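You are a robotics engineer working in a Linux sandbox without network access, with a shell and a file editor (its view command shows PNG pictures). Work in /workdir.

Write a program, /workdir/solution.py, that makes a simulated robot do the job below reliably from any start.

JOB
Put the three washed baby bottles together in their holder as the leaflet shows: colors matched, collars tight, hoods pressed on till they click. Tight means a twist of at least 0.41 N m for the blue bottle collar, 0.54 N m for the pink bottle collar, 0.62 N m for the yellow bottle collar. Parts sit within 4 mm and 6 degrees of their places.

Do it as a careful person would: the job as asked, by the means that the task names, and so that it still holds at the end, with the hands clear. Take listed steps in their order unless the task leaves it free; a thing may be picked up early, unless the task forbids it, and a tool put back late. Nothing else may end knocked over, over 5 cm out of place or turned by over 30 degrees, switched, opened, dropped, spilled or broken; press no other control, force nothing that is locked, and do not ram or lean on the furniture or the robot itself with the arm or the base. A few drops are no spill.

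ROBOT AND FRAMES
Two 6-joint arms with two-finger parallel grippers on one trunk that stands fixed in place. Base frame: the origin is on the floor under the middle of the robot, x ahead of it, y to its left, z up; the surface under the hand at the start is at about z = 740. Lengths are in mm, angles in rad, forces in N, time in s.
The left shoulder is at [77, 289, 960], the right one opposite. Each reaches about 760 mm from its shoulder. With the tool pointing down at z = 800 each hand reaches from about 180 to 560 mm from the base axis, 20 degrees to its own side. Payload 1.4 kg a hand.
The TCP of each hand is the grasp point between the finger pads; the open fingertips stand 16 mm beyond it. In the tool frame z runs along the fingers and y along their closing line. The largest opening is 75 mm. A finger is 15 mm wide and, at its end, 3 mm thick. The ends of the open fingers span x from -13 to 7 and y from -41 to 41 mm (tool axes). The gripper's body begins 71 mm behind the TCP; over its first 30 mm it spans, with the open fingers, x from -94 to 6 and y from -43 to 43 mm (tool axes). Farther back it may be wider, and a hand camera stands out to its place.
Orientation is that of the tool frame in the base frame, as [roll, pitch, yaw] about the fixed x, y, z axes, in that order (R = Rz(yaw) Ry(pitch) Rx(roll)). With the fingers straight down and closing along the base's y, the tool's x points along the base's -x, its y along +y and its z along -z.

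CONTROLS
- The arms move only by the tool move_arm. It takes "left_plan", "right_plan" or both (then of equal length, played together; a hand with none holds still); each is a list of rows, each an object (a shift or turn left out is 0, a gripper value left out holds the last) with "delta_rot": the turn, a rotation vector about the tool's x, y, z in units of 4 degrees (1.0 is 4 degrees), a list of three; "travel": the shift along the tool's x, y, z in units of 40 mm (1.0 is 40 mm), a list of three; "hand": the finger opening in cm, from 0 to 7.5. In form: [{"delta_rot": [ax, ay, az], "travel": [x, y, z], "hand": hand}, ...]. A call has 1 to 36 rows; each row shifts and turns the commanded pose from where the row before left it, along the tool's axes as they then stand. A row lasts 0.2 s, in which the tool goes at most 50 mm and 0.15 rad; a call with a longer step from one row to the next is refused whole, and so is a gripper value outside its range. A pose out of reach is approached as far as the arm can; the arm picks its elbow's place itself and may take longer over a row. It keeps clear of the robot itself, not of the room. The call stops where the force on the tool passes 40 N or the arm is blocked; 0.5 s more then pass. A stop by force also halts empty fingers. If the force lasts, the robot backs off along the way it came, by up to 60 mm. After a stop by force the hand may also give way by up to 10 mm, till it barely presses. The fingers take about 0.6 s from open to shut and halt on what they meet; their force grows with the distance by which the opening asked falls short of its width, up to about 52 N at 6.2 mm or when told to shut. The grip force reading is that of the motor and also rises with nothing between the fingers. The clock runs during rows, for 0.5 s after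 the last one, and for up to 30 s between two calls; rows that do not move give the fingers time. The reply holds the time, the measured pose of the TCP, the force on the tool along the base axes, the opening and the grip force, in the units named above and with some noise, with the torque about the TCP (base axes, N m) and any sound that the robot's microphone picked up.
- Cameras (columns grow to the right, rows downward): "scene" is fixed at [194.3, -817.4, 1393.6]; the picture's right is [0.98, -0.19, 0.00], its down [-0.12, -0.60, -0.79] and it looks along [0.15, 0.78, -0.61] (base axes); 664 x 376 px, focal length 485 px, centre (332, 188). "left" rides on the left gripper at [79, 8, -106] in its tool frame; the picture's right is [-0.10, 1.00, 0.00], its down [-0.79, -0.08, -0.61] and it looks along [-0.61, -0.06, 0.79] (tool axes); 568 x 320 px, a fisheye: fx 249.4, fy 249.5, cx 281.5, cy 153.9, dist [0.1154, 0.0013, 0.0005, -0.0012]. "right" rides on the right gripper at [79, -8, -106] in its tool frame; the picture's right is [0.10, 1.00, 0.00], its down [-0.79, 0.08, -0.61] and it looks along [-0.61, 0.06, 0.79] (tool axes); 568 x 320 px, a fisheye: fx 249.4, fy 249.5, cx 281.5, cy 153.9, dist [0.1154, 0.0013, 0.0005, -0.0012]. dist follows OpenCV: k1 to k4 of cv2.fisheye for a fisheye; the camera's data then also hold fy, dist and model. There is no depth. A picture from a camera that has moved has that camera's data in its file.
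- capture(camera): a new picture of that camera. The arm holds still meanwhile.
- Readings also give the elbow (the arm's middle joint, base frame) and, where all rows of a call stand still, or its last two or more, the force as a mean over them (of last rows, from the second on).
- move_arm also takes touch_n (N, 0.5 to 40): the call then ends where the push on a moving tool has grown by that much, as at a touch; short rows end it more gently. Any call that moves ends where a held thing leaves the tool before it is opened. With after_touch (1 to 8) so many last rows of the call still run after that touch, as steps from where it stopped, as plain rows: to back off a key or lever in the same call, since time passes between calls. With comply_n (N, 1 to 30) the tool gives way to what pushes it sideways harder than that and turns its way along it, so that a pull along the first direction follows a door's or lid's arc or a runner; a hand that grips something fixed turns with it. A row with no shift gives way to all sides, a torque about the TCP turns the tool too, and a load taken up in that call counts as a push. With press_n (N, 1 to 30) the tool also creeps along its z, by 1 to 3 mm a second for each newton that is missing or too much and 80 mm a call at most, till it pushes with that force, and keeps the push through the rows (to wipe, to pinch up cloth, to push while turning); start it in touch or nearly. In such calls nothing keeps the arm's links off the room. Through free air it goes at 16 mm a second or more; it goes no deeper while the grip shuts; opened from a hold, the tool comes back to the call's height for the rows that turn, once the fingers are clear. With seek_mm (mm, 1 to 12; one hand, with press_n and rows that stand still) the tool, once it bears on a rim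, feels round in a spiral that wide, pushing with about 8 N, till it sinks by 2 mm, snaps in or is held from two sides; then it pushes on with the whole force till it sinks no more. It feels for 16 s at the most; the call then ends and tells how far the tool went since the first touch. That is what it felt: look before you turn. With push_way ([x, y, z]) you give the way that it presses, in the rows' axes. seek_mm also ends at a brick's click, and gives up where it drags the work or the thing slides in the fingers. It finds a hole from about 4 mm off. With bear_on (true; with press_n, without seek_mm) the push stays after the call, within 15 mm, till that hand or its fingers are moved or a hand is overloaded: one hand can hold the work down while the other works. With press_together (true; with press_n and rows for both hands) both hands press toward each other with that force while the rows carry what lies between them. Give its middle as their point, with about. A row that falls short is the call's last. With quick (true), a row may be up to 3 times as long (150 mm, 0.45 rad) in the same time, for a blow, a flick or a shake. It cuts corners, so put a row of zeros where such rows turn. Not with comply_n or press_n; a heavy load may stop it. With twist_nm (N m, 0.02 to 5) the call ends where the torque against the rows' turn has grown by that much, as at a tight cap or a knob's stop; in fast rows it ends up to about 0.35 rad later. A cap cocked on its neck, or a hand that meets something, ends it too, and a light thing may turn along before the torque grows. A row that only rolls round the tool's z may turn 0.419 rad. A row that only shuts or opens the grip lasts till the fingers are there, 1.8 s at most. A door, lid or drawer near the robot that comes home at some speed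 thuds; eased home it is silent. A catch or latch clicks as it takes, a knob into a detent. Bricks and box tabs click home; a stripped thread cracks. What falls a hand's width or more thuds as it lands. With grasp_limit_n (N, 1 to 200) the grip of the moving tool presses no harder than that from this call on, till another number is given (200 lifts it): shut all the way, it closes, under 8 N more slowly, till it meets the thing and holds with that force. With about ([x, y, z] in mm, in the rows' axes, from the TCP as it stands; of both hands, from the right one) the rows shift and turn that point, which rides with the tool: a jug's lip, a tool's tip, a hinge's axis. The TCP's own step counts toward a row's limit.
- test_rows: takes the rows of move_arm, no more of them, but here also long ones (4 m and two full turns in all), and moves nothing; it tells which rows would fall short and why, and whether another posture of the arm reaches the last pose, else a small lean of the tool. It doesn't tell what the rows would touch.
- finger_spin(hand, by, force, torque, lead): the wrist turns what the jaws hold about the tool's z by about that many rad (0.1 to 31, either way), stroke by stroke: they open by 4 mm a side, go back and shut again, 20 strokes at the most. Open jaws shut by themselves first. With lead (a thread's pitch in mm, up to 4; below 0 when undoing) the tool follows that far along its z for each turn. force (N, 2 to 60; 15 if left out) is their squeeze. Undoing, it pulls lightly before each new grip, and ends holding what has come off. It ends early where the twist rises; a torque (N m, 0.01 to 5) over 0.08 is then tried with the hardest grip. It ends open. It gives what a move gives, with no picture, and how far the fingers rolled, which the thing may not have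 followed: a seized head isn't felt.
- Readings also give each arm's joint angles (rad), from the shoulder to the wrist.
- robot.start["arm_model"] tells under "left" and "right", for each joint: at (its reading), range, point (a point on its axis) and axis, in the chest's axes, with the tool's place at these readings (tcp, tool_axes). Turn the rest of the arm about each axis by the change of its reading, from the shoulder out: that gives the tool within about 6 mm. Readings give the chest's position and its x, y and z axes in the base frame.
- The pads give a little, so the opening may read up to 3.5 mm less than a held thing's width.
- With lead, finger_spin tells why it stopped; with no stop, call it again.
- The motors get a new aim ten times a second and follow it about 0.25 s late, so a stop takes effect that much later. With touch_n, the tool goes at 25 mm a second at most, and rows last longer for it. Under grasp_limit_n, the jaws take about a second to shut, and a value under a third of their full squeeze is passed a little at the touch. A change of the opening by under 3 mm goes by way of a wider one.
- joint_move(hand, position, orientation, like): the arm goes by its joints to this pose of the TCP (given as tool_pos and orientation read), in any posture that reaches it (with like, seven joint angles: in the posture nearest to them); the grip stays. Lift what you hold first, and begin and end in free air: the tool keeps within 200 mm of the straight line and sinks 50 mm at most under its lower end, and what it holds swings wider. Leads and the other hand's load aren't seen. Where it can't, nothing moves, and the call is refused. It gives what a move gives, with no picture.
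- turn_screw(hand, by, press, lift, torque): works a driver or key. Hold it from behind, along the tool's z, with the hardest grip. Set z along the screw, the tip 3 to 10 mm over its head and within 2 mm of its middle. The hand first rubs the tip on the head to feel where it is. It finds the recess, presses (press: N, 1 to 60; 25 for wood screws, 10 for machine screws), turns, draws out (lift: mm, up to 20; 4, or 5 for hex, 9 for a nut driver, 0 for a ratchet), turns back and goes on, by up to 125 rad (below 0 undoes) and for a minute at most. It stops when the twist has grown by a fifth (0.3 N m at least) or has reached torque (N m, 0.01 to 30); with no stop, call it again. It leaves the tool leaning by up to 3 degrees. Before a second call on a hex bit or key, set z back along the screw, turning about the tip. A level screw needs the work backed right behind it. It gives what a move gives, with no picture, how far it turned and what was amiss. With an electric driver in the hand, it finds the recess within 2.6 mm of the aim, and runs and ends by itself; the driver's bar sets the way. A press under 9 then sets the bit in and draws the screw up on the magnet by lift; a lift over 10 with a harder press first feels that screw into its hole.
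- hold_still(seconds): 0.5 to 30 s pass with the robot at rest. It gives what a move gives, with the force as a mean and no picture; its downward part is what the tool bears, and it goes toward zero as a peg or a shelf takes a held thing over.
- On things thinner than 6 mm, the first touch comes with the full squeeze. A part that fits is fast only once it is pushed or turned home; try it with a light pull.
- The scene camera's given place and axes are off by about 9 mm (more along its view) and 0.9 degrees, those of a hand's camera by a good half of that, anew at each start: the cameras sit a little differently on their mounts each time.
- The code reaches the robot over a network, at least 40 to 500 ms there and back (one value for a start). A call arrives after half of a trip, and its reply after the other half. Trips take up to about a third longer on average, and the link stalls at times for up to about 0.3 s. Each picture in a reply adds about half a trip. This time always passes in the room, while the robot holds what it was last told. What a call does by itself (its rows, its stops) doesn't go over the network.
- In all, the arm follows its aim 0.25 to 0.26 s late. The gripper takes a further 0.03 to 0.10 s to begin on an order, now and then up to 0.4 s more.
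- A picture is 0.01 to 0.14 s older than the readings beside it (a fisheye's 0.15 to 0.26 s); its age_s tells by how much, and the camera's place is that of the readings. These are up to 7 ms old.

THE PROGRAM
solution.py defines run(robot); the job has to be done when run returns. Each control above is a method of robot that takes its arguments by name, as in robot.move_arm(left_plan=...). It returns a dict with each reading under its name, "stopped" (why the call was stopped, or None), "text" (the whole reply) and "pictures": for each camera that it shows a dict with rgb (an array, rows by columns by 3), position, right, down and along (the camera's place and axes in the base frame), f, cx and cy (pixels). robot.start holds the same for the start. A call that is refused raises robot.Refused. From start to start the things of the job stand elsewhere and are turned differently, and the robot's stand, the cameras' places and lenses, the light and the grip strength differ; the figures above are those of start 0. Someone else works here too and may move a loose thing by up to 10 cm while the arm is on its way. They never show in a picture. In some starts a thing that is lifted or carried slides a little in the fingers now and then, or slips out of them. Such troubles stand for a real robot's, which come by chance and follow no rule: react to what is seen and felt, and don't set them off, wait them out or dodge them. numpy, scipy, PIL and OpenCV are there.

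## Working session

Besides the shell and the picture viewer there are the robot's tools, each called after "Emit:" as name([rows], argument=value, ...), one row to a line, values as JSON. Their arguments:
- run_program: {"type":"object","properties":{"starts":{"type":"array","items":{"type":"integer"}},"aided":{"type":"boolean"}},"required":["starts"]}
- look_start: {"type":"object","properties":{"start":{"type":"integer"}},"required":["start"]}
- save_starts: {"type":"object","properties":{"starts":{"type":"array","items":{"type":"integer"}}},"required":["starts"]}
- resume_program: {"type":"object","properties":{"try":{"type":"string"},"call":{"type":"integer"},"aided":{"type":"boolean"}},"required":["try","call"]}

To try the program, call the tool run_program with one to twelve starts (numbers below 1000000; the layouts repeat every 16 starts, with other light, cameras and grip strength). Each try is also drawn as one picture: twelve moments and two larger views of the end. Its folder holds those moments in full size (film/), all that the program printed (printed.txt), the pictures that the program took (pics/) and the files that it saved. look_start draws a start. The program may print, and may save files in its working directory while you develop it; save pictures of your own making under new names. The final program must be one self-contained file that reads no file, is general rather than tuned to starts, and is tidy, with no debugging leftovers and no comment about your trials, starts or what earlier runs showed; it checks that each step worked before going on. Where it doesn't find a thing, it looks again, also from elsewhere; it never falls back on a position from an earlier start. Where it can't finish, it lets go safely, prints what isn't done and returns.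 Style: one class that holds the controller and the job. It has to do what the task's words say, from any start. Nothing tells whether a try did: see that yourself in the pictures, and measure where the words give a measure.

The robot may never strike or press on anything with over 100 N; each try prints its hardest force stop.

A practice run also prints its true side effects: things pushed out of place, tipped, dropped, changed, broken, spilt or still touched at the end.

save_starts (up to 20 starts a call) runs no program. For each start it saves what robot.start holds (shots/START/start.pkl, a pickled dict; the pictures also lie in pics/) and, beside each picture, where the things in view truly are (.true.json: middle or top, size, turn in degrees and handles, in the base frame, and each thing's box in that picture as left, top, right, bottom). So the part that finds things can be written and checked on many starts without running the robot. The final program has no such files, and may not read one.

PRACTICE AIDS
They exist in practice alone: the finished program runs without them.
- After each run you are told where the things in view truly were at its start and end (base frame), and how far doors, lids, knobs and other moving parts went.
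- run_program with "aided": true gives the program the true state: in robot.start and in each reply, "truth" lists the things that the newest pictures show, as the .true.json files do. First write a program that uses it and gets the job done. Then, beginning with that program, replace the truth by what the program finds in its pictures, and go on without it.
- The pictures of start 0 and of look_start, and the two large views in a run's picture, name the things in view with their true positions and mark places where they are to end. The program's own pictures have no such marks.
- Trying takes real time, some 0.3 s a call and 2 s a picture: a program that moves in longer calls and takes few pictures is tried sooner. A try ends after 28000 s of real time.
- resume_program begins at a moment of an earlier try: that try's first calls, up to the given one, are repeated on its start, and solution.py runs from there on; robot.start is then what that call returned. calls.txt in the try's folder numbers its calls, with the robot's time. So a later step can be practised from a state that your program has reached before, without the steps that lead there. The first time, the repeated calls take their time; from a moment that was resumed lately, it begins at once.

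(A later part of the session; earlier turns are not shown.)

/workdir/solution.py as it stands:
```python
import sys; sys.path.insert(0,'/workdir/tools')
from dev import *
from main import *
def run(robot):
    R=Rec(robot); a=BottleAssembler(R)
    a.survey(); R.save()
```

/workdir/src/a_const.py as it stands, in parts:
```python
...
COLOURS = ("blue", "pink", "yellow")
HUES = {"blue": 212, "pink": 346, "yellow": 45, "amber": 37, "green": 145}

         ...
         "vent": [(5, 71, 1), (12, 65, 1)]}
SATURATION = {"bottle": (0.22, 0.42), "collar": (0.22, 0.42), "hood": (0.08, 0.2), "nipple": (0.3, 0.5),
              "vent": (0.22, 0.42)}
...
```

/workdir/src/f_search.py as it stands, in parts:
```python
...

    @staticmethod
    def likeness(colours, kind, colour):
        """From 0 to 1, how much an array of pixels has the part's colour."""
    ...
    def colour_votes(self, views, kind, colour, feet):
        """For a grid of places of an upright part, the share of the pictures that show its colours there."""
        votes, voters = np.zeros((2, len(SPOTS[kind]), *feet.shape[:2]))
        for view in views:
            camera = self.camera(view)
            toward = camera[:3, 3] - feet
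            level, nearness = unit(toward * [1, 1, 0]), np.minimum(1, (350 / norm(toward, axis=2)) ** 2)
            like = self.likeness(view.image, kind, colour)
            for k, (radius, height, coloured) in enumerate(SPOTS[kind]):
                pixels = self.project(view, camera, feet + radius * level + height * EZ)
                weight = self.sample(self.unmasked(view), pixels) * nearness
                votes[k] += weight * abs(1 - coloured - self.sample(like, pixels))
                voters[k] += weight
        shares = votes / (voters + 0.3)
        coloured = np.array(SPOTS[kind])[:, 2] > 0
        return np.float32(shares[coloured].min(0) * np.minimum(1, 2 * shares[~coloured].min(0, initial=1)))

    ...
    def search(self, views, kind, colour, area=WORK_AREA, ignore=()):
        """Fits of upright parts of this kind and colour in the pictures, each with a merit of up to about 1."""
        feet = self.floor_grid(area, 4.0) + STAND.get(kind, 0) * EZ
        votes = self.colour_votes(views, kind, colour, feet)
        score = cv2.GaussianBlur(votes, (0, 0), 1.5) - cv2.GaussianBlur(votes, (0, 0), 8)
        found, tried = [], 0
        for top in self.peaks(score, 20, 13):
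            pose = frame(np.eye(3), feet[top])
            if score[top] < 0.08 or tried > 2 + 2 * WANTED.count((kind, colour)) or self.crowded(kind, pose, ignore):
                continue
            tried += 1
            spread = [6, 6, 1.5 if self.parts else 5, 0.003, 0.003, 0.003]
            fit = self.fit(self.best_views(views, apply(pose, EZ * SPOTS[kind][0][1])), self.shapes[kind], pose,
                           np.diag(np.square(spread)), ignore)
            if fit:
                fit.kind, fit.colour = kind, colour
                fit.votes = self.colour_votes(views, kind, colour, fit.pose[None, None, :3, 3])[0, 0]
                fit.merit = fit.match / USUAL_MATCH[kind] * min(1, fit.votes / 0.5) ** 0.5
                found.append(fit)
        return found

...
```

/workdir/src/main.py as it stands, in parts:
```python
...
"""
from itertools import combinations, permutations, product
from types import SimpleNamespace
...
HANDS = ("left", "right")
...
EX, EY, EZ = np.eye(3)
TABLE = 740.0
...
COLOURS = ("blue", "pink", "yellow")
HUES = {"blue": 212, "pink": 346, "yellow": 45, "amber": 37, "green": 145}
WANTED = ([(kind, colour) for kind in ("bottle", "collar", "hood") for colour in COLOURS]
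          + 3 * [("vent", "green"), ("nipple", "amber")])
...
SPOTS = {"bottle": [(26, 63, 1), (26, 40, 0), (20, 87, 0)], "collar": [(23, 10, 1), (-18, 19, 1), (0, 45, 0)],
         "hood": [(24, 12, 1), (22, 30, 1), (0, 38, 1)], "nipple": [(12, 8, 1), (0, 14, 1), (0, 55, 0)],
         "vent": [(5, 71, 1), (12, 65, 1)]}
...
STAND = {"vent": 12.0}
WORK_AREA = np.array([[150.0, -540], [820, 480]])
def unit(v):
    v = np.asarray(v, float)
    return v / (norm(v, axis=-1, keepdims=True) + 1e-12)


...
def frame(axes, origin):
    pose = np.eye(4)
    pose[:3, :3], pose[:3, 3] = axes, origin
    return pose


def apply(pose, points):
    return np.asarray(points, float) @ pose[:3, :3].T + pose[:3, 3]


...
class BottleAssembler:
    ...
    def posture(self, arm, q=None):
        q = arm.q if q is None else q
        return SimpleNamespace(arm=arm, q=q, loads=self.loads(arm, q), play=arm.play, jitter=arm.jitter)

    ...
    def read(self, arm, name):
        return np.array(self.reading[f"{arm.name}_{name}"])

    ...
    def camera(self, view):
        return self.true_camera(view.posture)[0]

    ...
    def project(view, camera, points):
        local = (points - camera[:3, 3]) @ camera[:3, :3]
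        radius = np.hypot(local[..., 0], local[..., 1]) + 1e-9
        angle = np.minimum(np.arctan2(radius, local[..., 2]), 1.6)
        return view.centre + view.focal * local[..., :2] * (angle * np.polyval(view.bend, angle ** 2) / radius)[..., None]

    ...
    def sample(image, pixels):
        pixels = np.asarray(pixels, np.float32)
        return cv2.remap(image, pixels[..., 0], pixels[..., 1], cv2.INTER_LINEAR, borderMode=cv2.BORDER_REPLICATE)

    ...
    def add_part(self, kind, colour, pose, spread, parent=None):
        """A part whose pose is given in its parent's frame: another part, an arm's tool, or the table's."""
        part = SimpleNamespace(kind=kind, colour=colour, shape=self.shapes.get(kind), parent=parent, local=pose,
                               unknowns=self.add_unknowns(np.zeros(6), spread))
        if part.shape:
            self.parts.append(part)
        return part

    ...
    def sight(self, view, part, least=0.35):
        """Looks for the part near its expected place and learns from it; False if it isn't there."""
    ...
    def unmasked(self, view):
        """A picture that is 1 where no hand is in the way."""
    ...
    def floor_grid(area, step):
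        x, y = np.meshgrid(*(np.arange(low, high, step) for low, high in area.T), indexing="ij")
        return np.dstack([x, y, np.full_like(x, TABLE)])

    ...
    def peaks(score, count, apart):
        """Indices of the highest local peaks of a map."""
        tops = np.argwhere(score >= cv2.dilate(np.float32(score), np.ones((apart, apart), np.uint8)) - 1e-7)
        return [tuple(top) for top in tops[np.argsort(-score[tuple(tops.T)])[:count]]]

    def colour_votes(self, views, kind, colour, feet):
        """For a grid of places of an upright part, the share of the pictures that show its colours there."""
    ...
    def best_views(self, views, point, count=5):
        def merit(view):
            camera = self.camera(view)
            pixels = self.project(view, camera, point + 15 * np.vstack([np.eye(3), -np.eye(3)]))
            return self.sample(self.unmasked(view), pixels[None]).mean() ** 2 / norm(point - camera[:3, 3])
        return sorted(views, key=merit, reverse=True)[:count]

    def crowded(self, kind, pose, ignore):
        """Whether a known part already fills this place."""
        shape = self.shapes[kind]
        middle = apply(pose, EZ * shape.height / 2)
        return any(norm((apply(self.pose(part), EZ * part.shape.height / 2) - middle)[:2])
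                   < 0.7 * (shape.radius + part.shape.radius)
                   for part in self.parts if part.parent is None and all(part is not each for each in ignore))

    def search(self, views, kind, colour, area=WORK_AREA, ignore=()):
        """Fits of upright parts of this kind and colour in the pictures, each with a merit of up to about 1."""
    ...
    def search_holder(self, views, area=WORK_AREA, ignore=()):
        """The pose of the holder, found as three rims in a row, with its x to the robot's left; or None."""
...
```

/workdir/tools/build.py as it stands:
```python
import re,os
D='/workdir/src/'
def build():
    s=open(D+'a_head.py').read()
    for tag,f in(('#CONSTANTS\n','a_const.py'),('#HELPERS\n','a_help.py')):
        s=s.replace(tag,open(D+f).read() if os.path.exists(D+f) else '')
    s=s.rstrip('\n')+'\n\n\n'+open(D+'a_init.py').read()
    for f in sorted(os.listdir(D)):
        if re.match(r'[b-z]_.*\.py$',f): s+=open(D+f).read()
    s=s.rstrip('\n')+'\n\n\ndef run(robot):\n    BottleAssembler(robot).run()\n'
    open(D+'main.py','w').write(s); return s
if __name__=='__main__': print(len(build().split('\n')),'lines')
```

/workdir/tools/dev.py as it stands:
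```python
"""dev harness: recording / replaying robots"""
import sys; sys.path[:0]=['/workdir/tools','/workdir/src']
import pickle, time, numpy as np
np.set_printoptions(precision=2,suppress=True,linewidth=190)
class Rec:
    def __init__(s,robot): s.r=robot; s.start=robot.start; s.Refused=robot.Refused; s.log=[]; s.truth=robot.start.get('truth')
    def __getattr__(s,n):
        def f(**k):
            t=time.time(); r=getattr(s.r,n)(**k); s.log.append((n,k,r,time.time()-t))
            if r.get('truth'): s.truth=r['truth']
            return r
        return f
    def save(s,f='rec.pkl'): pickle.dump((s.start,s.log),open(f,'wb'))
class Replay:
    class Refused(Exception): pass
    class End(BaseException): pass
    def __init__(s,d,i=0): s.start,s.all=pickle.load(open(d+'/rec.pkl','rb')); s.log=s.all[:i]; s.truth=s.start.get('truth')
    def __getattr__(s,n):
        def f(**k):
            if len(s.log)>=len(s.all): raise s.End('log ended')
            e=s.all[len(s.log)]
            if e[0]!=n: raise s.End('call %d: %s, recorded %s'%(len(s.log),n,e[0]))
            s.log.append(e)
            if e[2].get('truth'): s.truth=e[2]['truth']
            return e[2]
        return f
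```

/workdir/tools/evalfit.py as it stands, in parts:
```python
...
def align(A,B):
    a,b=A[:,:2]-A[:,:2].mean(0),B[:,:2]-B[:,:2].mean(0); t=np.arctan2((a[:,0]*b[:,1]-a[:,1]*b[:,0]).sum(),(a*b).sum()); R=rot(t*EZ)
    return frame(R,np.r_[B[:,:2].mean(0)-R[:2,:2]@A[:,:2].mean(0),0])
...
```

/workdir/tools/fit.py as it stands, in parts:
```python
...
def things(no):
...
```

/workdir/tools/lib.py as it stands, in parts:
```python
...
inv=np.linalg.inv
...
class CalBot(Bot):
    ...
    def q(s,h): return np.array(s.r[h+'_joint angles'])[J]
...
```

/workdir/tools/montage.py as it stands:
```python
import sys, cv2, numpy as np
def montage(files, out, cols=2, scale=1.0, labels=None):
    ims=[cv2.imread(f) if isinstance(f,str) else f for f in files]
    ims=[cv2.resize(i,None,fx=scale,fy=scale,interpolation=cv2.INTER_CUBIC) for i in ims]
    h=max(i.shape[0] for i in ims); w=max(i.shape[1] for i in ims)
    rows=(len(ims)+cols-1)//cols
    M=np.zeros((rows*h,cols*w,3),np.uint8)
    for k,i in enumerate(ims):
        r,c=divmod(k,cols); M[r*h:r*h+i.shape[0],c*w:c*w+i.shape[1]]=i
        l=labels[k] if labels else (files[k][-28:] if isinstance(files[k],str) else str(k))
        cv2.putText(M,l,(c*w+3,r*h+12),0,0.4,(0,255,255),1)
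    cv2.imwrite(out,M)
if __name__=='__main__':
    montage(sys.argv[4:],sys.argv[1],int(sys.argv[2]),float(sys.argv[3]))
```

```bash
cd /workdir; python - <<'E'
import pickle,numpy as np,glob,os,time
for d in sorted(glob.glob('runs/02[01]_*')):
    st,L=pickle.load(open(d+'/rec.pkl','rb'))
    print(d[5:],{n:round(np.mean([e[3] for e in L if e[0]==n]),1) for n in('move_arm','hold_still','capture')},time.strftime('%H:%M:%S',time.gmtime(os.path.getmtime(d+'/rec.pkl'))))
print(L[0][2]['text'][:900])
E
cat runs/014_start0/solution.py | head -60; tail -30 runs/012_start0/solution.py
```

```text
020_start0 {'move_arm': np.float64(2.3), 'hold_still': np.float64(1.0), 'capture': np.float64(2.0)} 00:41:45
020_start12 {'move_arm': np.float64(2.3), 'hold_still': np.float64(1.1), 'capture': np.float64(1.7)} 00:42:13
020_start2 {'move_arm': np.float64(2.3), 'hold_still': np.float64(1.1), 'capture': np.float64(2.1)} 00:42:24
020_start6 {'move_arm': np.float64(2.4), 'hold_still': np.float64(1.0), 'capture': np.float64(1.8)} 00:41:43
020_start7 {'move_arm': np.float64(2.2), 'hold_still': np.float64(1.0), 'capture': np.float64(1.9)} 00:41:50
020_start9 {'move_arm': np.float64(2.8), 'hold_still': np.float64(1.5), 'capture': np.float64(2.1)} 00:41:59
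021_start1 {'move_arm': np.float64(3.0), 'hold_still': np.float64(1.4), 'capture': np.float64(2.8)} 01:30:18
021_start10 {'move_arm': np.float64(3.0), 'hold_still': np.float64(1.8), 'capture': np.float64(2.5)} 01:32:06
021_start11 {'move_arm': np.float64(3.0), 'hold_still': np.float64(1.2), 'capture': np.float64(3.0)} 01:31:22
021_start13 {'move_arm': np.float64(3.2), 'hold_still': np.float64(1.3), 'capture': np.float64(2.9)} 01:30:28
021_start14 {'move_arm': np.float64(3.2), 'hold_still': np.float64(1.3), 'capture': np.float64(3.3)} 01:30:37
021_start15 {'move_arm': np.float64(3.1), 'hold_still': np.float64(2.0), 'capture': np.float64(2.9)} 01:31:30
021_start3 {'move_arm': np.float64(2.9), 'hold_still': np.float64(1.2), 'capture': np.float64(2.9)} 01:31:14
021_start4 {'move_arm': np.float64(3.0), 'hold_still': np.float64(1.3), 'capture': np.float64(2.7)} 01:30:21
021_start5 {'move_arm': np.float64(2.7), 'hold_still': np.float64(1.4), 'capture': np.float64(2.7)} 01:31:14
021_start8 {'move_arm': np.float64(2.9), 'hold_still': np.float64(1.8), 'capture': np.float64(2.6)} 01:32:06
time_s: 2.0
left_tool_pos: [299.2, 330.1, 942.8]
left_orientation: [-3.138, -0.239, -2.845]
left_contact_force: [-2.4, 0.5, -1.4]
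left_moment: [0.02, -0.05, -0.04]
left_gripper_width: 75.0
left_finger_force: 0.0
left_joint angles: [-0.171, 0.278, 0.0, 1.726, 1.375, 1.538, 0.122]
left_elbow: [150.9, 316.0, 1214.0]
right_tool_pos: [298.7, -331.5, 939.1]
right_orientation: [-3.138, -0.253, 2.839]
right_contact_force: [-2.8, 1.1, -0.6]
right_moment: [0.05, -0.09, -0.01]
right_gripper_width: 75.0
right_finger_force: 0.1
right_joint angles: [-0.173, 0.291, 0.0, 1.728, 1.374, 1.543, 0.124]
right_elbow: [154.1, -316.1, 1213.0]
left joints allow a turn about the tool's z of: [2.269, -1.92]
right joints allow a turn about the tool's z of: [1.92, -2.269]
chest position: [-0.0, 0.2, 960.2]
chest axes: [[1.0, 0.0, 0.0], [0.0, 1.0, 0.0], [0.0, 0.0, 1.0]]
import sys; sys.path.insert(0,'/workdir/tools')
from lib import *
def run(robot):
    b=Dev(robot,0); h='right'; o='left'; t=.5
    def both(a,w):
        k={}
        for x,s in((h,-1),(o,1)):
            G=spin(b.cmd[x],w,s*a); k[x+'_plan']=b.rows(b.cmd[x],G,n=3)+Z*2; b.cmd[x]=G
        return b.call('move_arm',**k)
    try:
        C=state(b,h); c=np.array(C['centre'][:2])
        G=down([*c,C['foot_top_z'][0]+13],b.az(h,c),t); b.to(h,G,fine=3,turn=.14); b.hand(h,0); b.say(h,'shut')
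        b.to(h,up(G,60),step=10); b.say(h,'lift'); state(b,h)
        w=[370,0]; b.to(h,up(G,130),down([*w,997],1.5,t),fine=3); b.say(h,'centre'); C=state(b,h); w=np.array(C['centre'][:2])
        b.to(o,down([w[0]-10,w[1]+120,960],-1.5,1.3),fine=1); b.say(o,'pre'); b.shot(o)
        b.to(o,down([*w,935],-1.5,1.3),step=15,fine=3); b.say(o,'at'); b.shot(o); b.hand(o,0); b.say(o,'shut'); b.say(h); state(b,o)
        for k in range(16):
            r=both(.04,w); print(k,'Mz',r[h+'_moment'][2],r[o+'_moment'][2],'F',r[h+'_contact_force'],r[o+'_contact_force'],'lag',[np.degrees(lg(b.cmd[x][:3,:3]@pose(r,x)[:3,:3].T)[2]).round(1) for x in(h,o)],[l for l in r['text'].split('\n') if not l.startswith(('left','right','chest','time_s','truth'))]); state(b,o)
    finally: b.save()
import sys; sys.path.insert(0,'/workdir/tools')
from lib import *
def run(robot):
    b=Dev(robot,0); h='right'; N='yellow bottle collar'; t=.5
    def state():
        p=b.shot(h); D={x['name']:x for x in p['truth']}; C=D[N]; B=D['yellow baby bottle']; H=D.get('bottle holder',{})
        print('      collar',C['centre'],C['foot_top_z'],C['yaw'],'bottle',B['centre'],B['yaw'],B['tilt'],'rel',(C['yaw']-B['yaw'])%360,'holder',H.get('centre'),H.get('yaw')); return C
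    try:
        b.hand(h,64)
        for k in range(14):
            C=state(); c=np.array(C['centre'][:2])
            G=down([*c,C['foot_top_z'][0]+10],b.az(h,c)+.6,t); b.to(h,G,fine=2,turn=.14); b.hand(h,0)
            b.go(h,up(b.cmd[h],-22),step=8); b.say(h,'push')
            for j in range(3):
                b.go(h,spin(b.cmd[h],c,-.4),turn=.06); b.say(h,'turn')
            b.go(h,up(b.cmd[h],22),step=8); b.hand(h,64)
        state()
    finally: b.save()
```

```bash
cd /workdir; cat >> src/f_search.py <<'E'
    def adopt(self, fit):
        """Takes a part that a search has found into the filter."""
        pose = frame(np.eye(3), [*fit.pose[:2, 3], TABLE + STAND.get(fit.kind, 0)])
        part = self.add_part(fit.kind, fit.colour, pose, [3, 3, 0.3, 0.002, 0.002, 0.002])
        for edges in fit.outlines:
            self.sight(edges.view, part)
        return part

    def missing(self):
        return Counter(WANTED) - Counter((part.kind, part.colour) for part in self.parts)

    def pick_out(self, views, least, colours=HUES, area=WORK_AREA):
        """Adopts the best fits of the parts still missing; one far from the other parts counts for less."""
        fits = [fit for kind, colour in self.missing() if colour in colours
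                for fit in self.search(views, kind, colour, area)]
        for fit in fits:
            away = min((norm((self.pose(part) - fit.pose)[:2, 3]) for part in self.parts), default=0)
            fit.merit -= np.interp(away, [130, 230], [0, 0.2])
        for fit in sorted(fits, key=lambda fit: -fit.merit):
            if fit.merit > least and self.missing()[fit.kind, fit.colour] and not self.crowded(fit.kind, fit.pose):
                self.adopt(fit)
E
python - <<'E'
s=open('/workdir/src/f_search.py').read()
s=s.replace("def crowded(self, kind, pose, ignore):","def crowded(self, kind, pose, ignore=()):")
open('/workdir/src/f_search.py','w').write(s)
s=open('/workdir/src/a_head.py').read()
s=s.replace("from itertools","from collections import Counter\nfrom itertools")
open('/workdir/src/a_head.py','w').write(s)
E
python tools/build.py
cat > tools/evalsearch.py <<'E'
import sys; sys.path.insert(0,'/workdir/tools')
from dev import *
from main import *
from fit import things
from evalfit import align
for s in map(int,sys.argv[1:]):
    a,V=pickle.load(open(f'/tmp/cal{s}.pkl','rb')); TH=things(s); t=time.process_time(); out=[]; ms=[]
    ad=a.adopt; a.adopt=lambda f:(ms.append(f.merit),ad(f))
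    a.pick_out(V,.85,('blue','pink','green')); out.append(len(a.parts))
    for least in(.85,.7):
        a.pick_out(V,least); out.append(len(a.parts))
    H=a.search_holder(V); del a.adopt
    A=np.array([a.pose(q)[:3,3] for q in a.parts]); B=np.array([min((p for k,p,nm in TH if k==q.kind and (q.colour not in COLOURS or q.colour in nm)),key=lambda p:norm(p-x)) for q,x in zip(a.parts,A)])
    X=align(A,B); E=apply(X,A)-B
    print(s,'cpu %.0f'%(time.process_time()-t),out,dict(a.missing()),'min merit %.2f'%min(ms),'err',abs(E).max(0),'holder',None if H is None else apply(X,H[:3,3])-[p for k,p,n in TH if k=='cup'][1])
    pickle.dump((a,V),open(f'/tmp/fit{s}.pkl','wb'))
E
export OMP_NUM_THREADS=1 OPENBLAS_NUM_THREADS=1; (python tools/evalsearch.py 0 1 2 3 4 5 6 7 &  python tools/evalsearch.py 8 9 10 11 12 13 14 15; wait)
```

```text
854 lines
8 cpu 31 [9, 15, 15] {} min merit 0.88 err [0.94 1.4  0.27] holder [ 0.45 -0.03 -0.  ]
9 cpu 41 [7, 12, 14] {('hood', 'yellow'): 1} min merit 0.80 err [0.62 0.73 0.29] holder [-1.24  0.49  0.  ]
10 cpu 30 [9, 15, 15] {} min merit 0.87 err [0.54 0.92 0.2 ] holder [1.68 1.06 0.  ]
11 cpu 34 [8, 14, 15] {} min merit 0.96 err [0.83 1.26 0.38] holder [2.15 0.72 0.  ]
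12 cpu 39 [8, 12, 13] {('bottle', 'yellow'): 1, ('hood', 'blue'): 1} min merit 0.86 err [1.31 1.93 0.55] holder [ 0.01 -1.96  0.  ]
13 cpu 36 [9, 14, 14] {('nipple', 'amber'): 1} min merit 0.88 err [0.5  0.58 0.24] holder [ 0.09 -0.27 -0.  ]
14 cpu 38 [7, 12, 14] {('hood', 'blue'): 1} min merit 0.73 err [0.44 1.13 0.22] holder [ 1.53  0.01 -0.  ]
15 cpu 24 [9, 15, 15] {} min merit 0.89 err [1.06 0.94 0.43] holder [0.87 0.22 0.  ]
0 cpu 35 [9, 15, 15] {} min merit 0.87 err [0.85 1.21 0.22] holder [-0.83 -0.48  0.  ]
1 cpu 36 [8, 14, 15] {} min merit 0.85 err [0.59 0.92 0.23] holder [2.3  0.17 0.  ]
2 cpu 41 [6, 10, 13] {('hood', 'blue'): 1, ('hood', 'pink'): 1} min merit 0.87 err [1.47 1.32 0.33] holder [ 1.84 -0.78  0.  ]
3 cpu 38 [8, 14, 15] {} min merit 0.86 err [0.77 1.76 0.3 ] holder [-0.92  0.56  0.  ]
4 cpu 31 [8, 14, 15] {} min merit 0.85 err [0.59 1.15 0.14] holder [-0.62 -1.09  0.  ]
5 cpu 41 [7, 13, 15] {} min merit 0.80 err [0.64 1.39 0.29] holder [ 0.29 -1.55  0.  ]
6 cpu 35 [9, 14, 14] {('nipple', 'amber'): 1} min merit 0.87 err [0.37 0.75 0.19] holder [ 0.37 -0.28  0.  ]
7 cpu 29 [9, 15, 15] {} min merit 0.88 err [1.03 0.79 0.26] holder [ 1.8  -1.41  0.  ]
```

```bash
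cd /workdir; cat > /tmp/v.py <<'E'
import sys; sys.path.insert(0,'/workdir/tools')
from dev import *
from main import *
from fit import things
from evalfit import align
from montage import montage
ims=[];labs=[]
for s in (9,12,13,14,2,6):
    a,V=pickle.load(open(f'/tmp/fit{s}.pkl','rb')); TH=things(s)
    A=np.array([a.pose(q)[:3,3] for q in a.parts]); B=np.array([min((p for k,p,nm in TH if k==q.kind and (q.colour not in COLOURS or q.colour in nm)),key=lambda p:norm(p-x)) for q,x in zip(a.parts,A)])
    X=inv(align(A,B))
    for k,p,nm in TH:
        if k!='cup' and norm(B-p,axis=1).min()>1:
            p=apply(X,p); c=[c for c in COLOURS if c in nm]; c=c[0] if c else 'amber'
            f=a.fit(a.best_views(V,p+20*EZ),a.shapes[k],frame(np.eye(3),p),np.diag(np.square([2,2,1,.003,.003,.003])))
            print(s,nm,p,'votes',a.colour_votes(V,k,c,p[None,None]),'match %.2f'%f.match,[('%.2f %.2f'%(g.match,g.votes),g.pose[:3,3]) for g in a.search(V,k,c) if norm(g.pose[:3,3]-p)<40])
            for v in a.best_views(V,p+20*EZ,7):
                u=a.project(v,a.camera(v),p+EZ*a.shapes[k].height/2); im=cv2.getRectSubPix(np.uint8(v.image[...,::-1]*255),(110,110),tuple(map(float,u)))
                ims.append(cv2.resize(im[::-1,::-1],(150,150))); labs.append(f'{s} {k}')
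montage(ims,'view/a.png',7,1,labs)
E
python /tmp/v.py
```

```text
9 yellow bottle hood [ 389.87 -207.85  740.  ] votes [[0.19]] match 0.91 [('0.91 0.17', array([ 389.78, -208.25,  740.99]))]
12 blue bottle hood [ 406.97 -275.42  740.  ] votes [[0.26]] match 0.78 [('0.78 0.28', array([ 406.75, -275.37,  740.69]))]
12 yellow baby bottle [339.5  217.93 740.  ] votes [[0.73]] match 0.68 []
13 bottle nipple [631.43 326.48 740.  ] votes [[0.42]] match 0.61 [('0.10 0.72', array([612.07, 357.81, 739.64]))]
14 blue bottle hood [ 321.48 -233.02  740.  ] votes [[0.]] match 0.76 [('0.75 0.00', array([ 322.06, -232.09,  740.29]))]
2 blue bottle hood [ 457.94 -375.05  740.  ] votes [[0.19]] match 0.74 [('0.74 0.20', array([ 458.17, -374.66,  739.76]))]
2 pink bottle hood [ 452.04 -283.04  740.  ] votes [[0.14]] match 0.88 [('0.88 0.14', array([ 452.04, -282.97,  739.62]))]
6 bottle nipple [737.34 193.63 740.  ] votes [[0.5]] match 0.52 []
```

View /workdir/view/a.png

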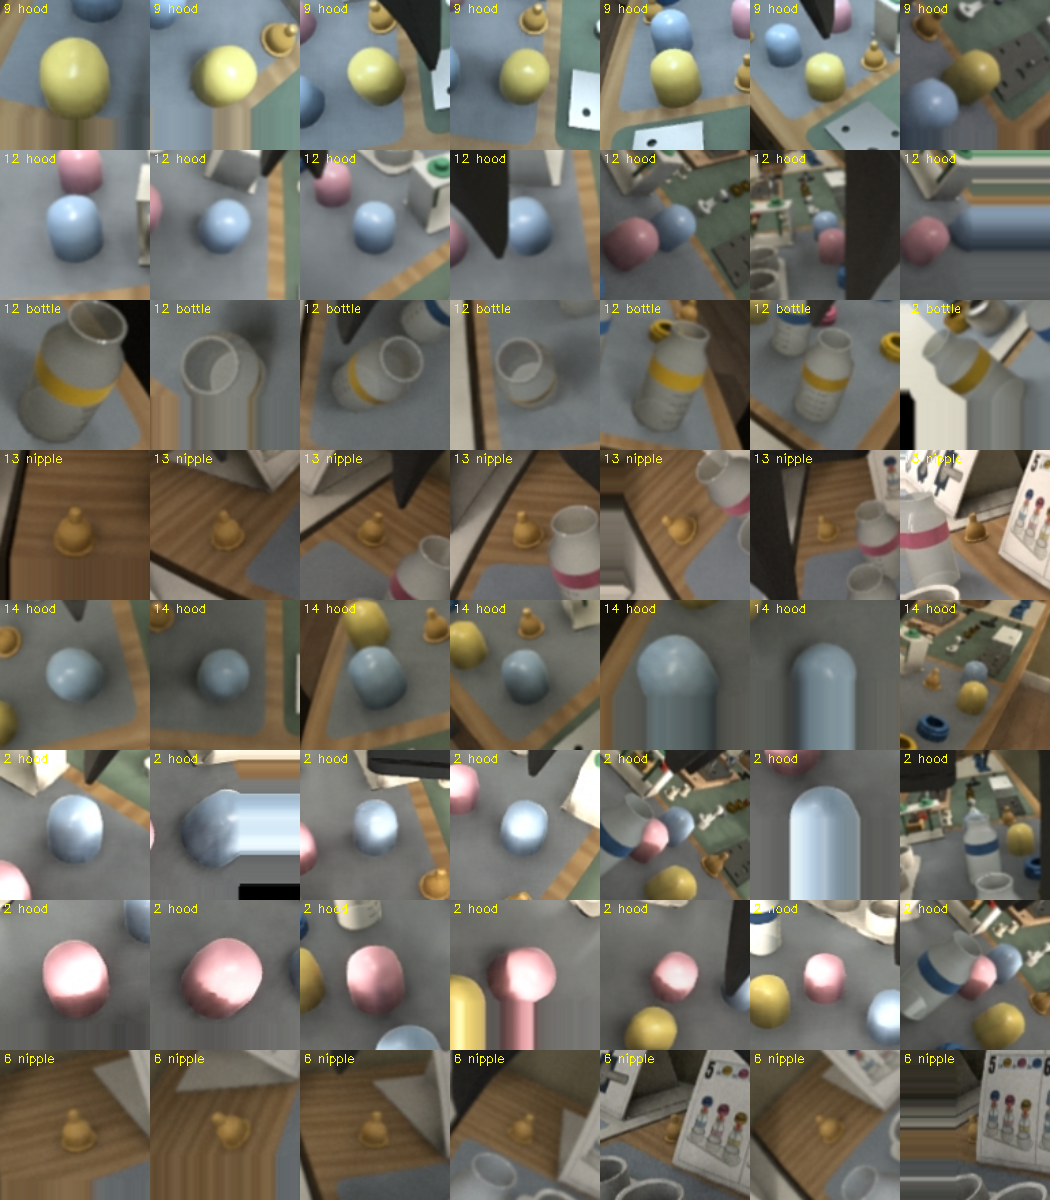

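```bash
cd /workdir; cat > /tmp/v.py <<'E'
import sys; sys.path.insert(0,'/workdir/tools')
from dev import *
from main import *
from fit import things
from evalfit import align
D={}
for s in range(16):
    a,V=pickle.load(open(f'/tmp/fit{s}.pkl','rb')); TH=things(s)
    A=np.array([a.pose(q)[:3,3] for q in a.parts]); B=np.array([min((p for k,p,nm in TH if k==q.kind and (q.colour not in COLOURS or q.colour in nm)),key=lambda p:norm(p-x)) for q,x in zip(a.parts,A)])
    X=inv(align(A,B)); W={}
    for h in HANDS:
        vs=[v for v in V if v.posture.arm.name==h]
        px=np.vstack([v.image[::3,::3].reshape(-1,3) for v in vs]); fing=np.vstack([v.image[200:300:2,150:420:2][a.unmasked(v)[200:300:2,150:420:2]==0] for v in vs])
        ok=px[(px.max(1)<.97)]; m=ok.min(1); br=ok[m>np.percentile(m,92)]
        W[h]={'none':np.ones(3),'bright':np.median(br/br.mean(1,keepdims=True),0),'finger':np.median(fing/(fing.mean(1,keepdims=True)+1e-3),0)}
    if s<6: print(s,[(W[h]['bright'],W[h]['finger']) for h in HANDS])
    for k,p,nm in TH+[('wood',np.array([q[0]+15,q[1],740]),'wood') for q in [(700,200),(690,230)] if s in(6,)]+[('wood',np.array([q[0],q[1],740]),'wood') for q in [(660,300),(600,345)] if s in(13,)]:
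        if k=='cup': continue
        p=apply(X,p); r,z,_=SPOTS[k][0] if k!='wood' else (0,0,0)
        if k=='hood': r,z=23,25
        for v in a.best_views(V,p+z*EZ,3):
            C=a.camera(v); P=p+r*unit((C[:3,3]-p)*[1,1,0])+z*EZ; u=a.project(v,C,P[None]); c=a.sample(cv2.blur(v.image,(3,3)),u[None])
            if c.max()>.97 or a.sample(a.unmasked(v),u[None])<.9: continue
            for w,g in W[v.posture.arm.name].items(): D.setdefault((nm,w),[]).append(cv2.cvtColor(np.float32(c/g),cv2.COLOR_RGB2HSV)[0,0])
for nm in sorted({k[0] for k in D}):
    print('%-22s'%nm,' | '.join('%s H %s S %s'%(w[0],np.percentile((np.array(D[nm,w])[:,0]-15)%360+15,[4,50,96]).round(),np.percentile(np.array(D[nm,w])[:,1],[4,50,96])) for w in('none','bright','finger')))
E
python /tmp/v.py
```

```text
0 [(array([1.03, 1.01, 0.96], dtype=float32), array([1.02, 1.  , 0.96], dtype=float32)), (array([1.03, 1.02, 0.95], dtype=float32), array([1.03, 1.02, 0.94], dtype=float32))]
1 [(array([1.02, 1.02, 0.96], dtype=float32), array([1.01, 1.02, 0.95], dtype=float32)), (array([1.07, 1.01, 0.92], dtype=float32), array([1.07, 1.01, 0.9 ], dtype=float32))]
2 [(array([1.04, 1.02, 0.94], dtype=float32), array([1.04, 1.02, 0.93], dtype=float32)), (array([1.04, 1.02, 0.94], dtype=float32), array([1.04, 1.02, 0.92], dtype=float32))]
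3 [(array([1.04, 1.  , 0.95], dtype=float32), array([1.04, 1.  , 0.94], dtype=float32)), (array([1.04, 1.01, 0.95], dtype=float32), array([1.05, 1.01, 0.92], dtype=float32))]
4 [(array([0.99, 1.02, 0.99], dtype=float32), array([0.98, 1.02, 0.99], dtype=float32)), (array([1.01, 1.01, 0.97], dtype=float32), array([1.01, 1.02, 0.96], dtype=float32))]
5 [(array([1.01, 1.01, 0.98], dtype=float32), array([1.  , 1.01, 0.97], dtype=float32)), (array([0.98, 1.02, 0.99], dtype=float32), array([0.97, 1.03, 0.98], dtype=float32))]
blue baby bottle       n H [210. 212. 215.] S [0.45 0.58 0.63] | b H [213. 215. 217.] S [0.49 0.61 0.65] | f H [214. 215. 218.] S [0.5  0.62 0.66]
blue bottle collar     n H [209. 212. 215.] S [0.46 0.58 0.65] | b H [213. 215. 217.] S [0.51 0.62 0.68] | f H [213. 216. 218.] S [0.51 0.63 0.69]
blue bottle hood       n H [198. 209. 214.] S [0.16 0.28 0.36] | b H [212. 214. 217.] S [0.27 0.33 0.38] | f H [213. 216. 218.] S [0.28 0.34 0.39]
bottle nipple          n H [34. 37. 42.] S [0.51 0.61 0.67] | b H [36. 37. 39.] S [0.51 0.57 0.62] | f H [35. 37. 39.] S [0.5  0.57 0.61]
bottle vent            n H [134. 144. 154.] S [0.38 0.42 0.48] | b H [147. 152. 156.] S [0.39 0.43 0.48] | f H [149. 154. 159.] S [0.39 0.43 0.47]
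pink baby bottle       n H [340. 346. 354.] S [0.41 0.46 0.5 ] | b H [334. 339. 344.] S [0.41 0.44 0.46] | f H [332. 338. 342.] S [0.41 0.44 0.46]
pink bottle collar     n H [ 37. 346. 357.] S [0.16 0.43 0.48] | b H [288. 338. 354.] S [0.03 0.41 0.46] | f H [285. 336. 346.] S [0.04 0.42 0.46]
pink bottle hood       n H [328. 346. 361.] S [0.21 0.26 0.33] | b H [324. 332. 343.] S [0.23 0.25 0.28] | f H [317. 328. 343.] S [0.23 0.25 0.27]
wood                   n H [30. 33. 37.] S [0.31 0.48 0.59] | b H [31. 33. 44.] S [0.22 0.42 0.52] | f H [31. 32. 48.] S [0.19 0.4  0.5 ]
yellow baby bottle     n H [42. 44. 49.] S [0.24 0.78 0.83] | b H [44. 46. 49.] S [0.16 0.76 0.8 ] | f H [43. 46. 49.] S [0.15 0.75 0.79]
yellow bottle collar   n H [40. 44. 48.] S [0.56 0.76 0.86] | b H [43. 46. 47.] S [0.51 0.73 0.84] | f H [43. 45. 47.] S [0.5  0.72 0.83]
yellow bottle hood     n H [44. 49. 57.] S [0.36 0.48 0.57] | b H [46. 50. 53.] S [0.36 0.44 0.51] | f H [46. 49. 54.] S [0.34 0.43 0.5 ]
```

```bash
cd /workdir; python - <<'E'
s=open('src/a_const.py').read()
s=s.replace('HUES = {"blue": 212, "pink": 346, "yellow": 45, "amber": 37, "green": 145}','HUES = {"blue": (215, 16), "pink": (337, 24), "yellow": (48, 10), "amber": (39, 6), "green": (152, 18)}')
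s=s.replace('"hood": (0.08, 0.2), "nipple": (0.3, 0.5)','"hood": (0.1, 0.23), "nipple": (0.38, 0.54)')
open('src/a_const.py','w').write(s)
s=open('src/f_search.py').read()
i=s.index('    @staticmethod\n    def likeness'); j=s.index('    @staticmethod\n    def floor_grid')
s=s[:i]+'''    def balance(self, views):
        """Notes each camera's colour cast, taking the brightest things that it saw for white."""
        for arm in self.arms.values():
            pixels = np.vstack([view.image[::3, ::3].reshape(-1, 3) for view in views if view.posture.arm is arm])
            pixels = pixels[pixels.max(1) < 0.97]
            bright = pixels[pixels.min(1) > np.percentile(pixels.min(1), 92)]
            arm.white = np.median(bright / bright.mean(1, keepdims=True), 0)

    @staticmethod
    def likeness(view, kind, colour):
        """From 0 to 1, how much each pixel has the part's colour; glare shifts and pales a colour."""
        hue, saturation, value = cv2.split(cv2.cvtColor(view.image / view.posture.arm.white, cv2.COLOR_RGB2HSV))
        glare = 1 + np.clip(20 * view.image.max(2) - 18.5, 0, 1.5)
        off = ((hue - HUES[colour][0] + 180) % 360 - 180) / HUES[colour][1] / glare
        least, usual = SATURATION[kind]
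        return (np.exp(-np.square(off * off)) * np.clip((saturation * glare - least) / (usual - least), 0, 1)
                * np.clip(value / 0.08 - 0.75, 0, 1))

'''+s[j:]
s=s.replace("self.likeness(view.image, kind, colour)","self.likeness(view, kind, colour)").replace("shares[coloured].min(0) *","shares[coloured].mean(0) *").replace("min(1, fit.votes / 0.5)","min(1, fit.votes / 0.45)")
open('src/f_search.py','w').write(s)
E
python tools/build.py; sed -i "s/    ad=a.adopt/    a.balance(V); ad=a.adopt/" tools/evalsearch.py
export OMP_NUM_THREADS=1 OPENBLAS_NUM_THREADS=1; (python tools/evalsearch.py 0 1 2 3 4 5 6 7 &  python tools/evalsearch.py 8 9 10 11 12 13 14 15; wait)
```

```text
864 lines
8 cpu 32 [9, 15, 15] {} min merit 0.88 err [0.94 1.39 0.27] holder [ 0.45  0.   -0.  ]
9 cpu 34 [8, 14, 15] {} min merit 0.80 err [0.66 0.65 0.27] holder [-1.16  0.46  0.  ]
10 cpu 31 [9, 15, 15] {} min merit 0.87 err [0.57 0.9  0.19] holder [1.66 1.05 0.  ]
11 cpu 32 [8, 14, 15] {} min merit 0.91 err [0.79 1.23 0.38] holder [2.16 0.72 0.  ]
12 cpu 29 [9, 15, 15] {} min merit 0.86 err [1.32 1.93 0.52] holder [ 0.15 -1.88  0.  ]
13 cpu 30 [9, 15, 15] {} min merit 0.87 err [0.49 0.59 0.22] holder [ 0.08 -0.3   0.  ]
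14 cpu 29 [9, 15, 15] {} min merit 0.88 err [0.56 1.19 0.23] holder [ 1.63 -0.16 -0.  ]
15 cpu 27 [9, 15, 15] {} min merit 0.89 err [1.07 0.9  0.42] holder [ 0.87  0.21 -0.  ]
0 cpu 35 [9, 15, 15] {} min merit 0.87 err [0.85 1.26 0.21] holder [-0.82 -0.48  0.  ]
1 cpu 32 [8, 14, 15] {} min merit 0.85 err [0.56 0.9  0.21] holder [2.31 0.16 0.  ]
2 cpu 34 [7, 14, 15] {} min merit 0.86 err [1.44 1.27 0.33] holder [ 1.81 -0.94  0.  ]
3 cpu 34 [8, 14, 15] {} min merit 0.86 err [0.77 1.75 0.3 ] holder [-0.92  0.56  0.  ]
4 cpu 35 [9, 14, 15] {} min merit 0.87 err [0.59 1.13 0.14] holder [-0.63 -1.09  0.  ]
5 cpu 28 [9, 15, 15] {} min merit 0.86 err [0.73 1.19 0.34] holder [0.28 0.35 0.  ]
6 cpu 30 [9, 14, 14] {('nipple', 'amber'): 1} min merit 0.87 err [0.37 0.75 0.18] holder [ 0.37 -0.27  0.  ]
7 cpu 28 [9, 15, 15] {} min merit 0.88 err [1.03 0.79 0.26] holder [ 1.8 -1.4  0. ]
```

```bash
cd /workdir; cat > /tmp/v.py <<'E'
import sys; sys.path.insert(0,'/workdir/tools')
from dev import *
from main import *
a,V=pickle.load(open(f'/tmp/fit6.pkl','rb'))
feet=a.floor_grid(WORK_AREA,4.); votes=a.colour_votes(V,'nipple','amber',feet); score = cv2.GaussianBlur(votes, (0, 0), 1.5) - cv2.GaussianBlur(votes, (0, 0), 8)
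for t in a.peaks(score,14,13): print(feet[t][:2],'%.2f %.2f'%(score[t],votes[t]),a.crowded('nipple',frame(np.eye(3),feet[t])),end='; ')
print([('%.2f %.2f'%(g.match,g.votes),g.pose[:3,3]) for g in a.search(V,'nipple','amber')])
im=np.hstack([votes,np.clip(score*2,0,1)])[::-1,::-1]; cv2.imwrite('view/a.png',cv2.resize(np.uint8(im*255),None,fx=2.5,fy=2.5))
E
python /tmp/v.py
```

```text
[310. -44.] 0.66 0.88 True; [462.  -8.] 0.59 0.78 True; [734. 196.] 0.51 0.76 False; [414. 448.] 0.40 0.71 False; [442. 440.] 0.38 0.69 False; [350.  52.] 0.18 0.29 True; [ 598. -388.] 0.17 0.30 False; [362. 280.] 0.07 0.15 False; [ 810. -400.] 0.07 0.23 False; [ 302. -456.] 0.06 0.16 False; [ 818. -316.] 0.06 0.11 False; [ 298. -500.] 0.06 0.10 False; [414. 276.] 0.06 0.15 False; [ 286. -148.] 0.05 0.12 False; [('0.52 0.73', array([737.38, 192.94, 738.83])), ('0.25 0.42', array([419.38, 444.54, 741.72])), ('0.26 0.59', array([434.98, 442.52, 738.79])), ('0.10 0.34', array([ 597.98, -391.77,  741.3 ]))]
```

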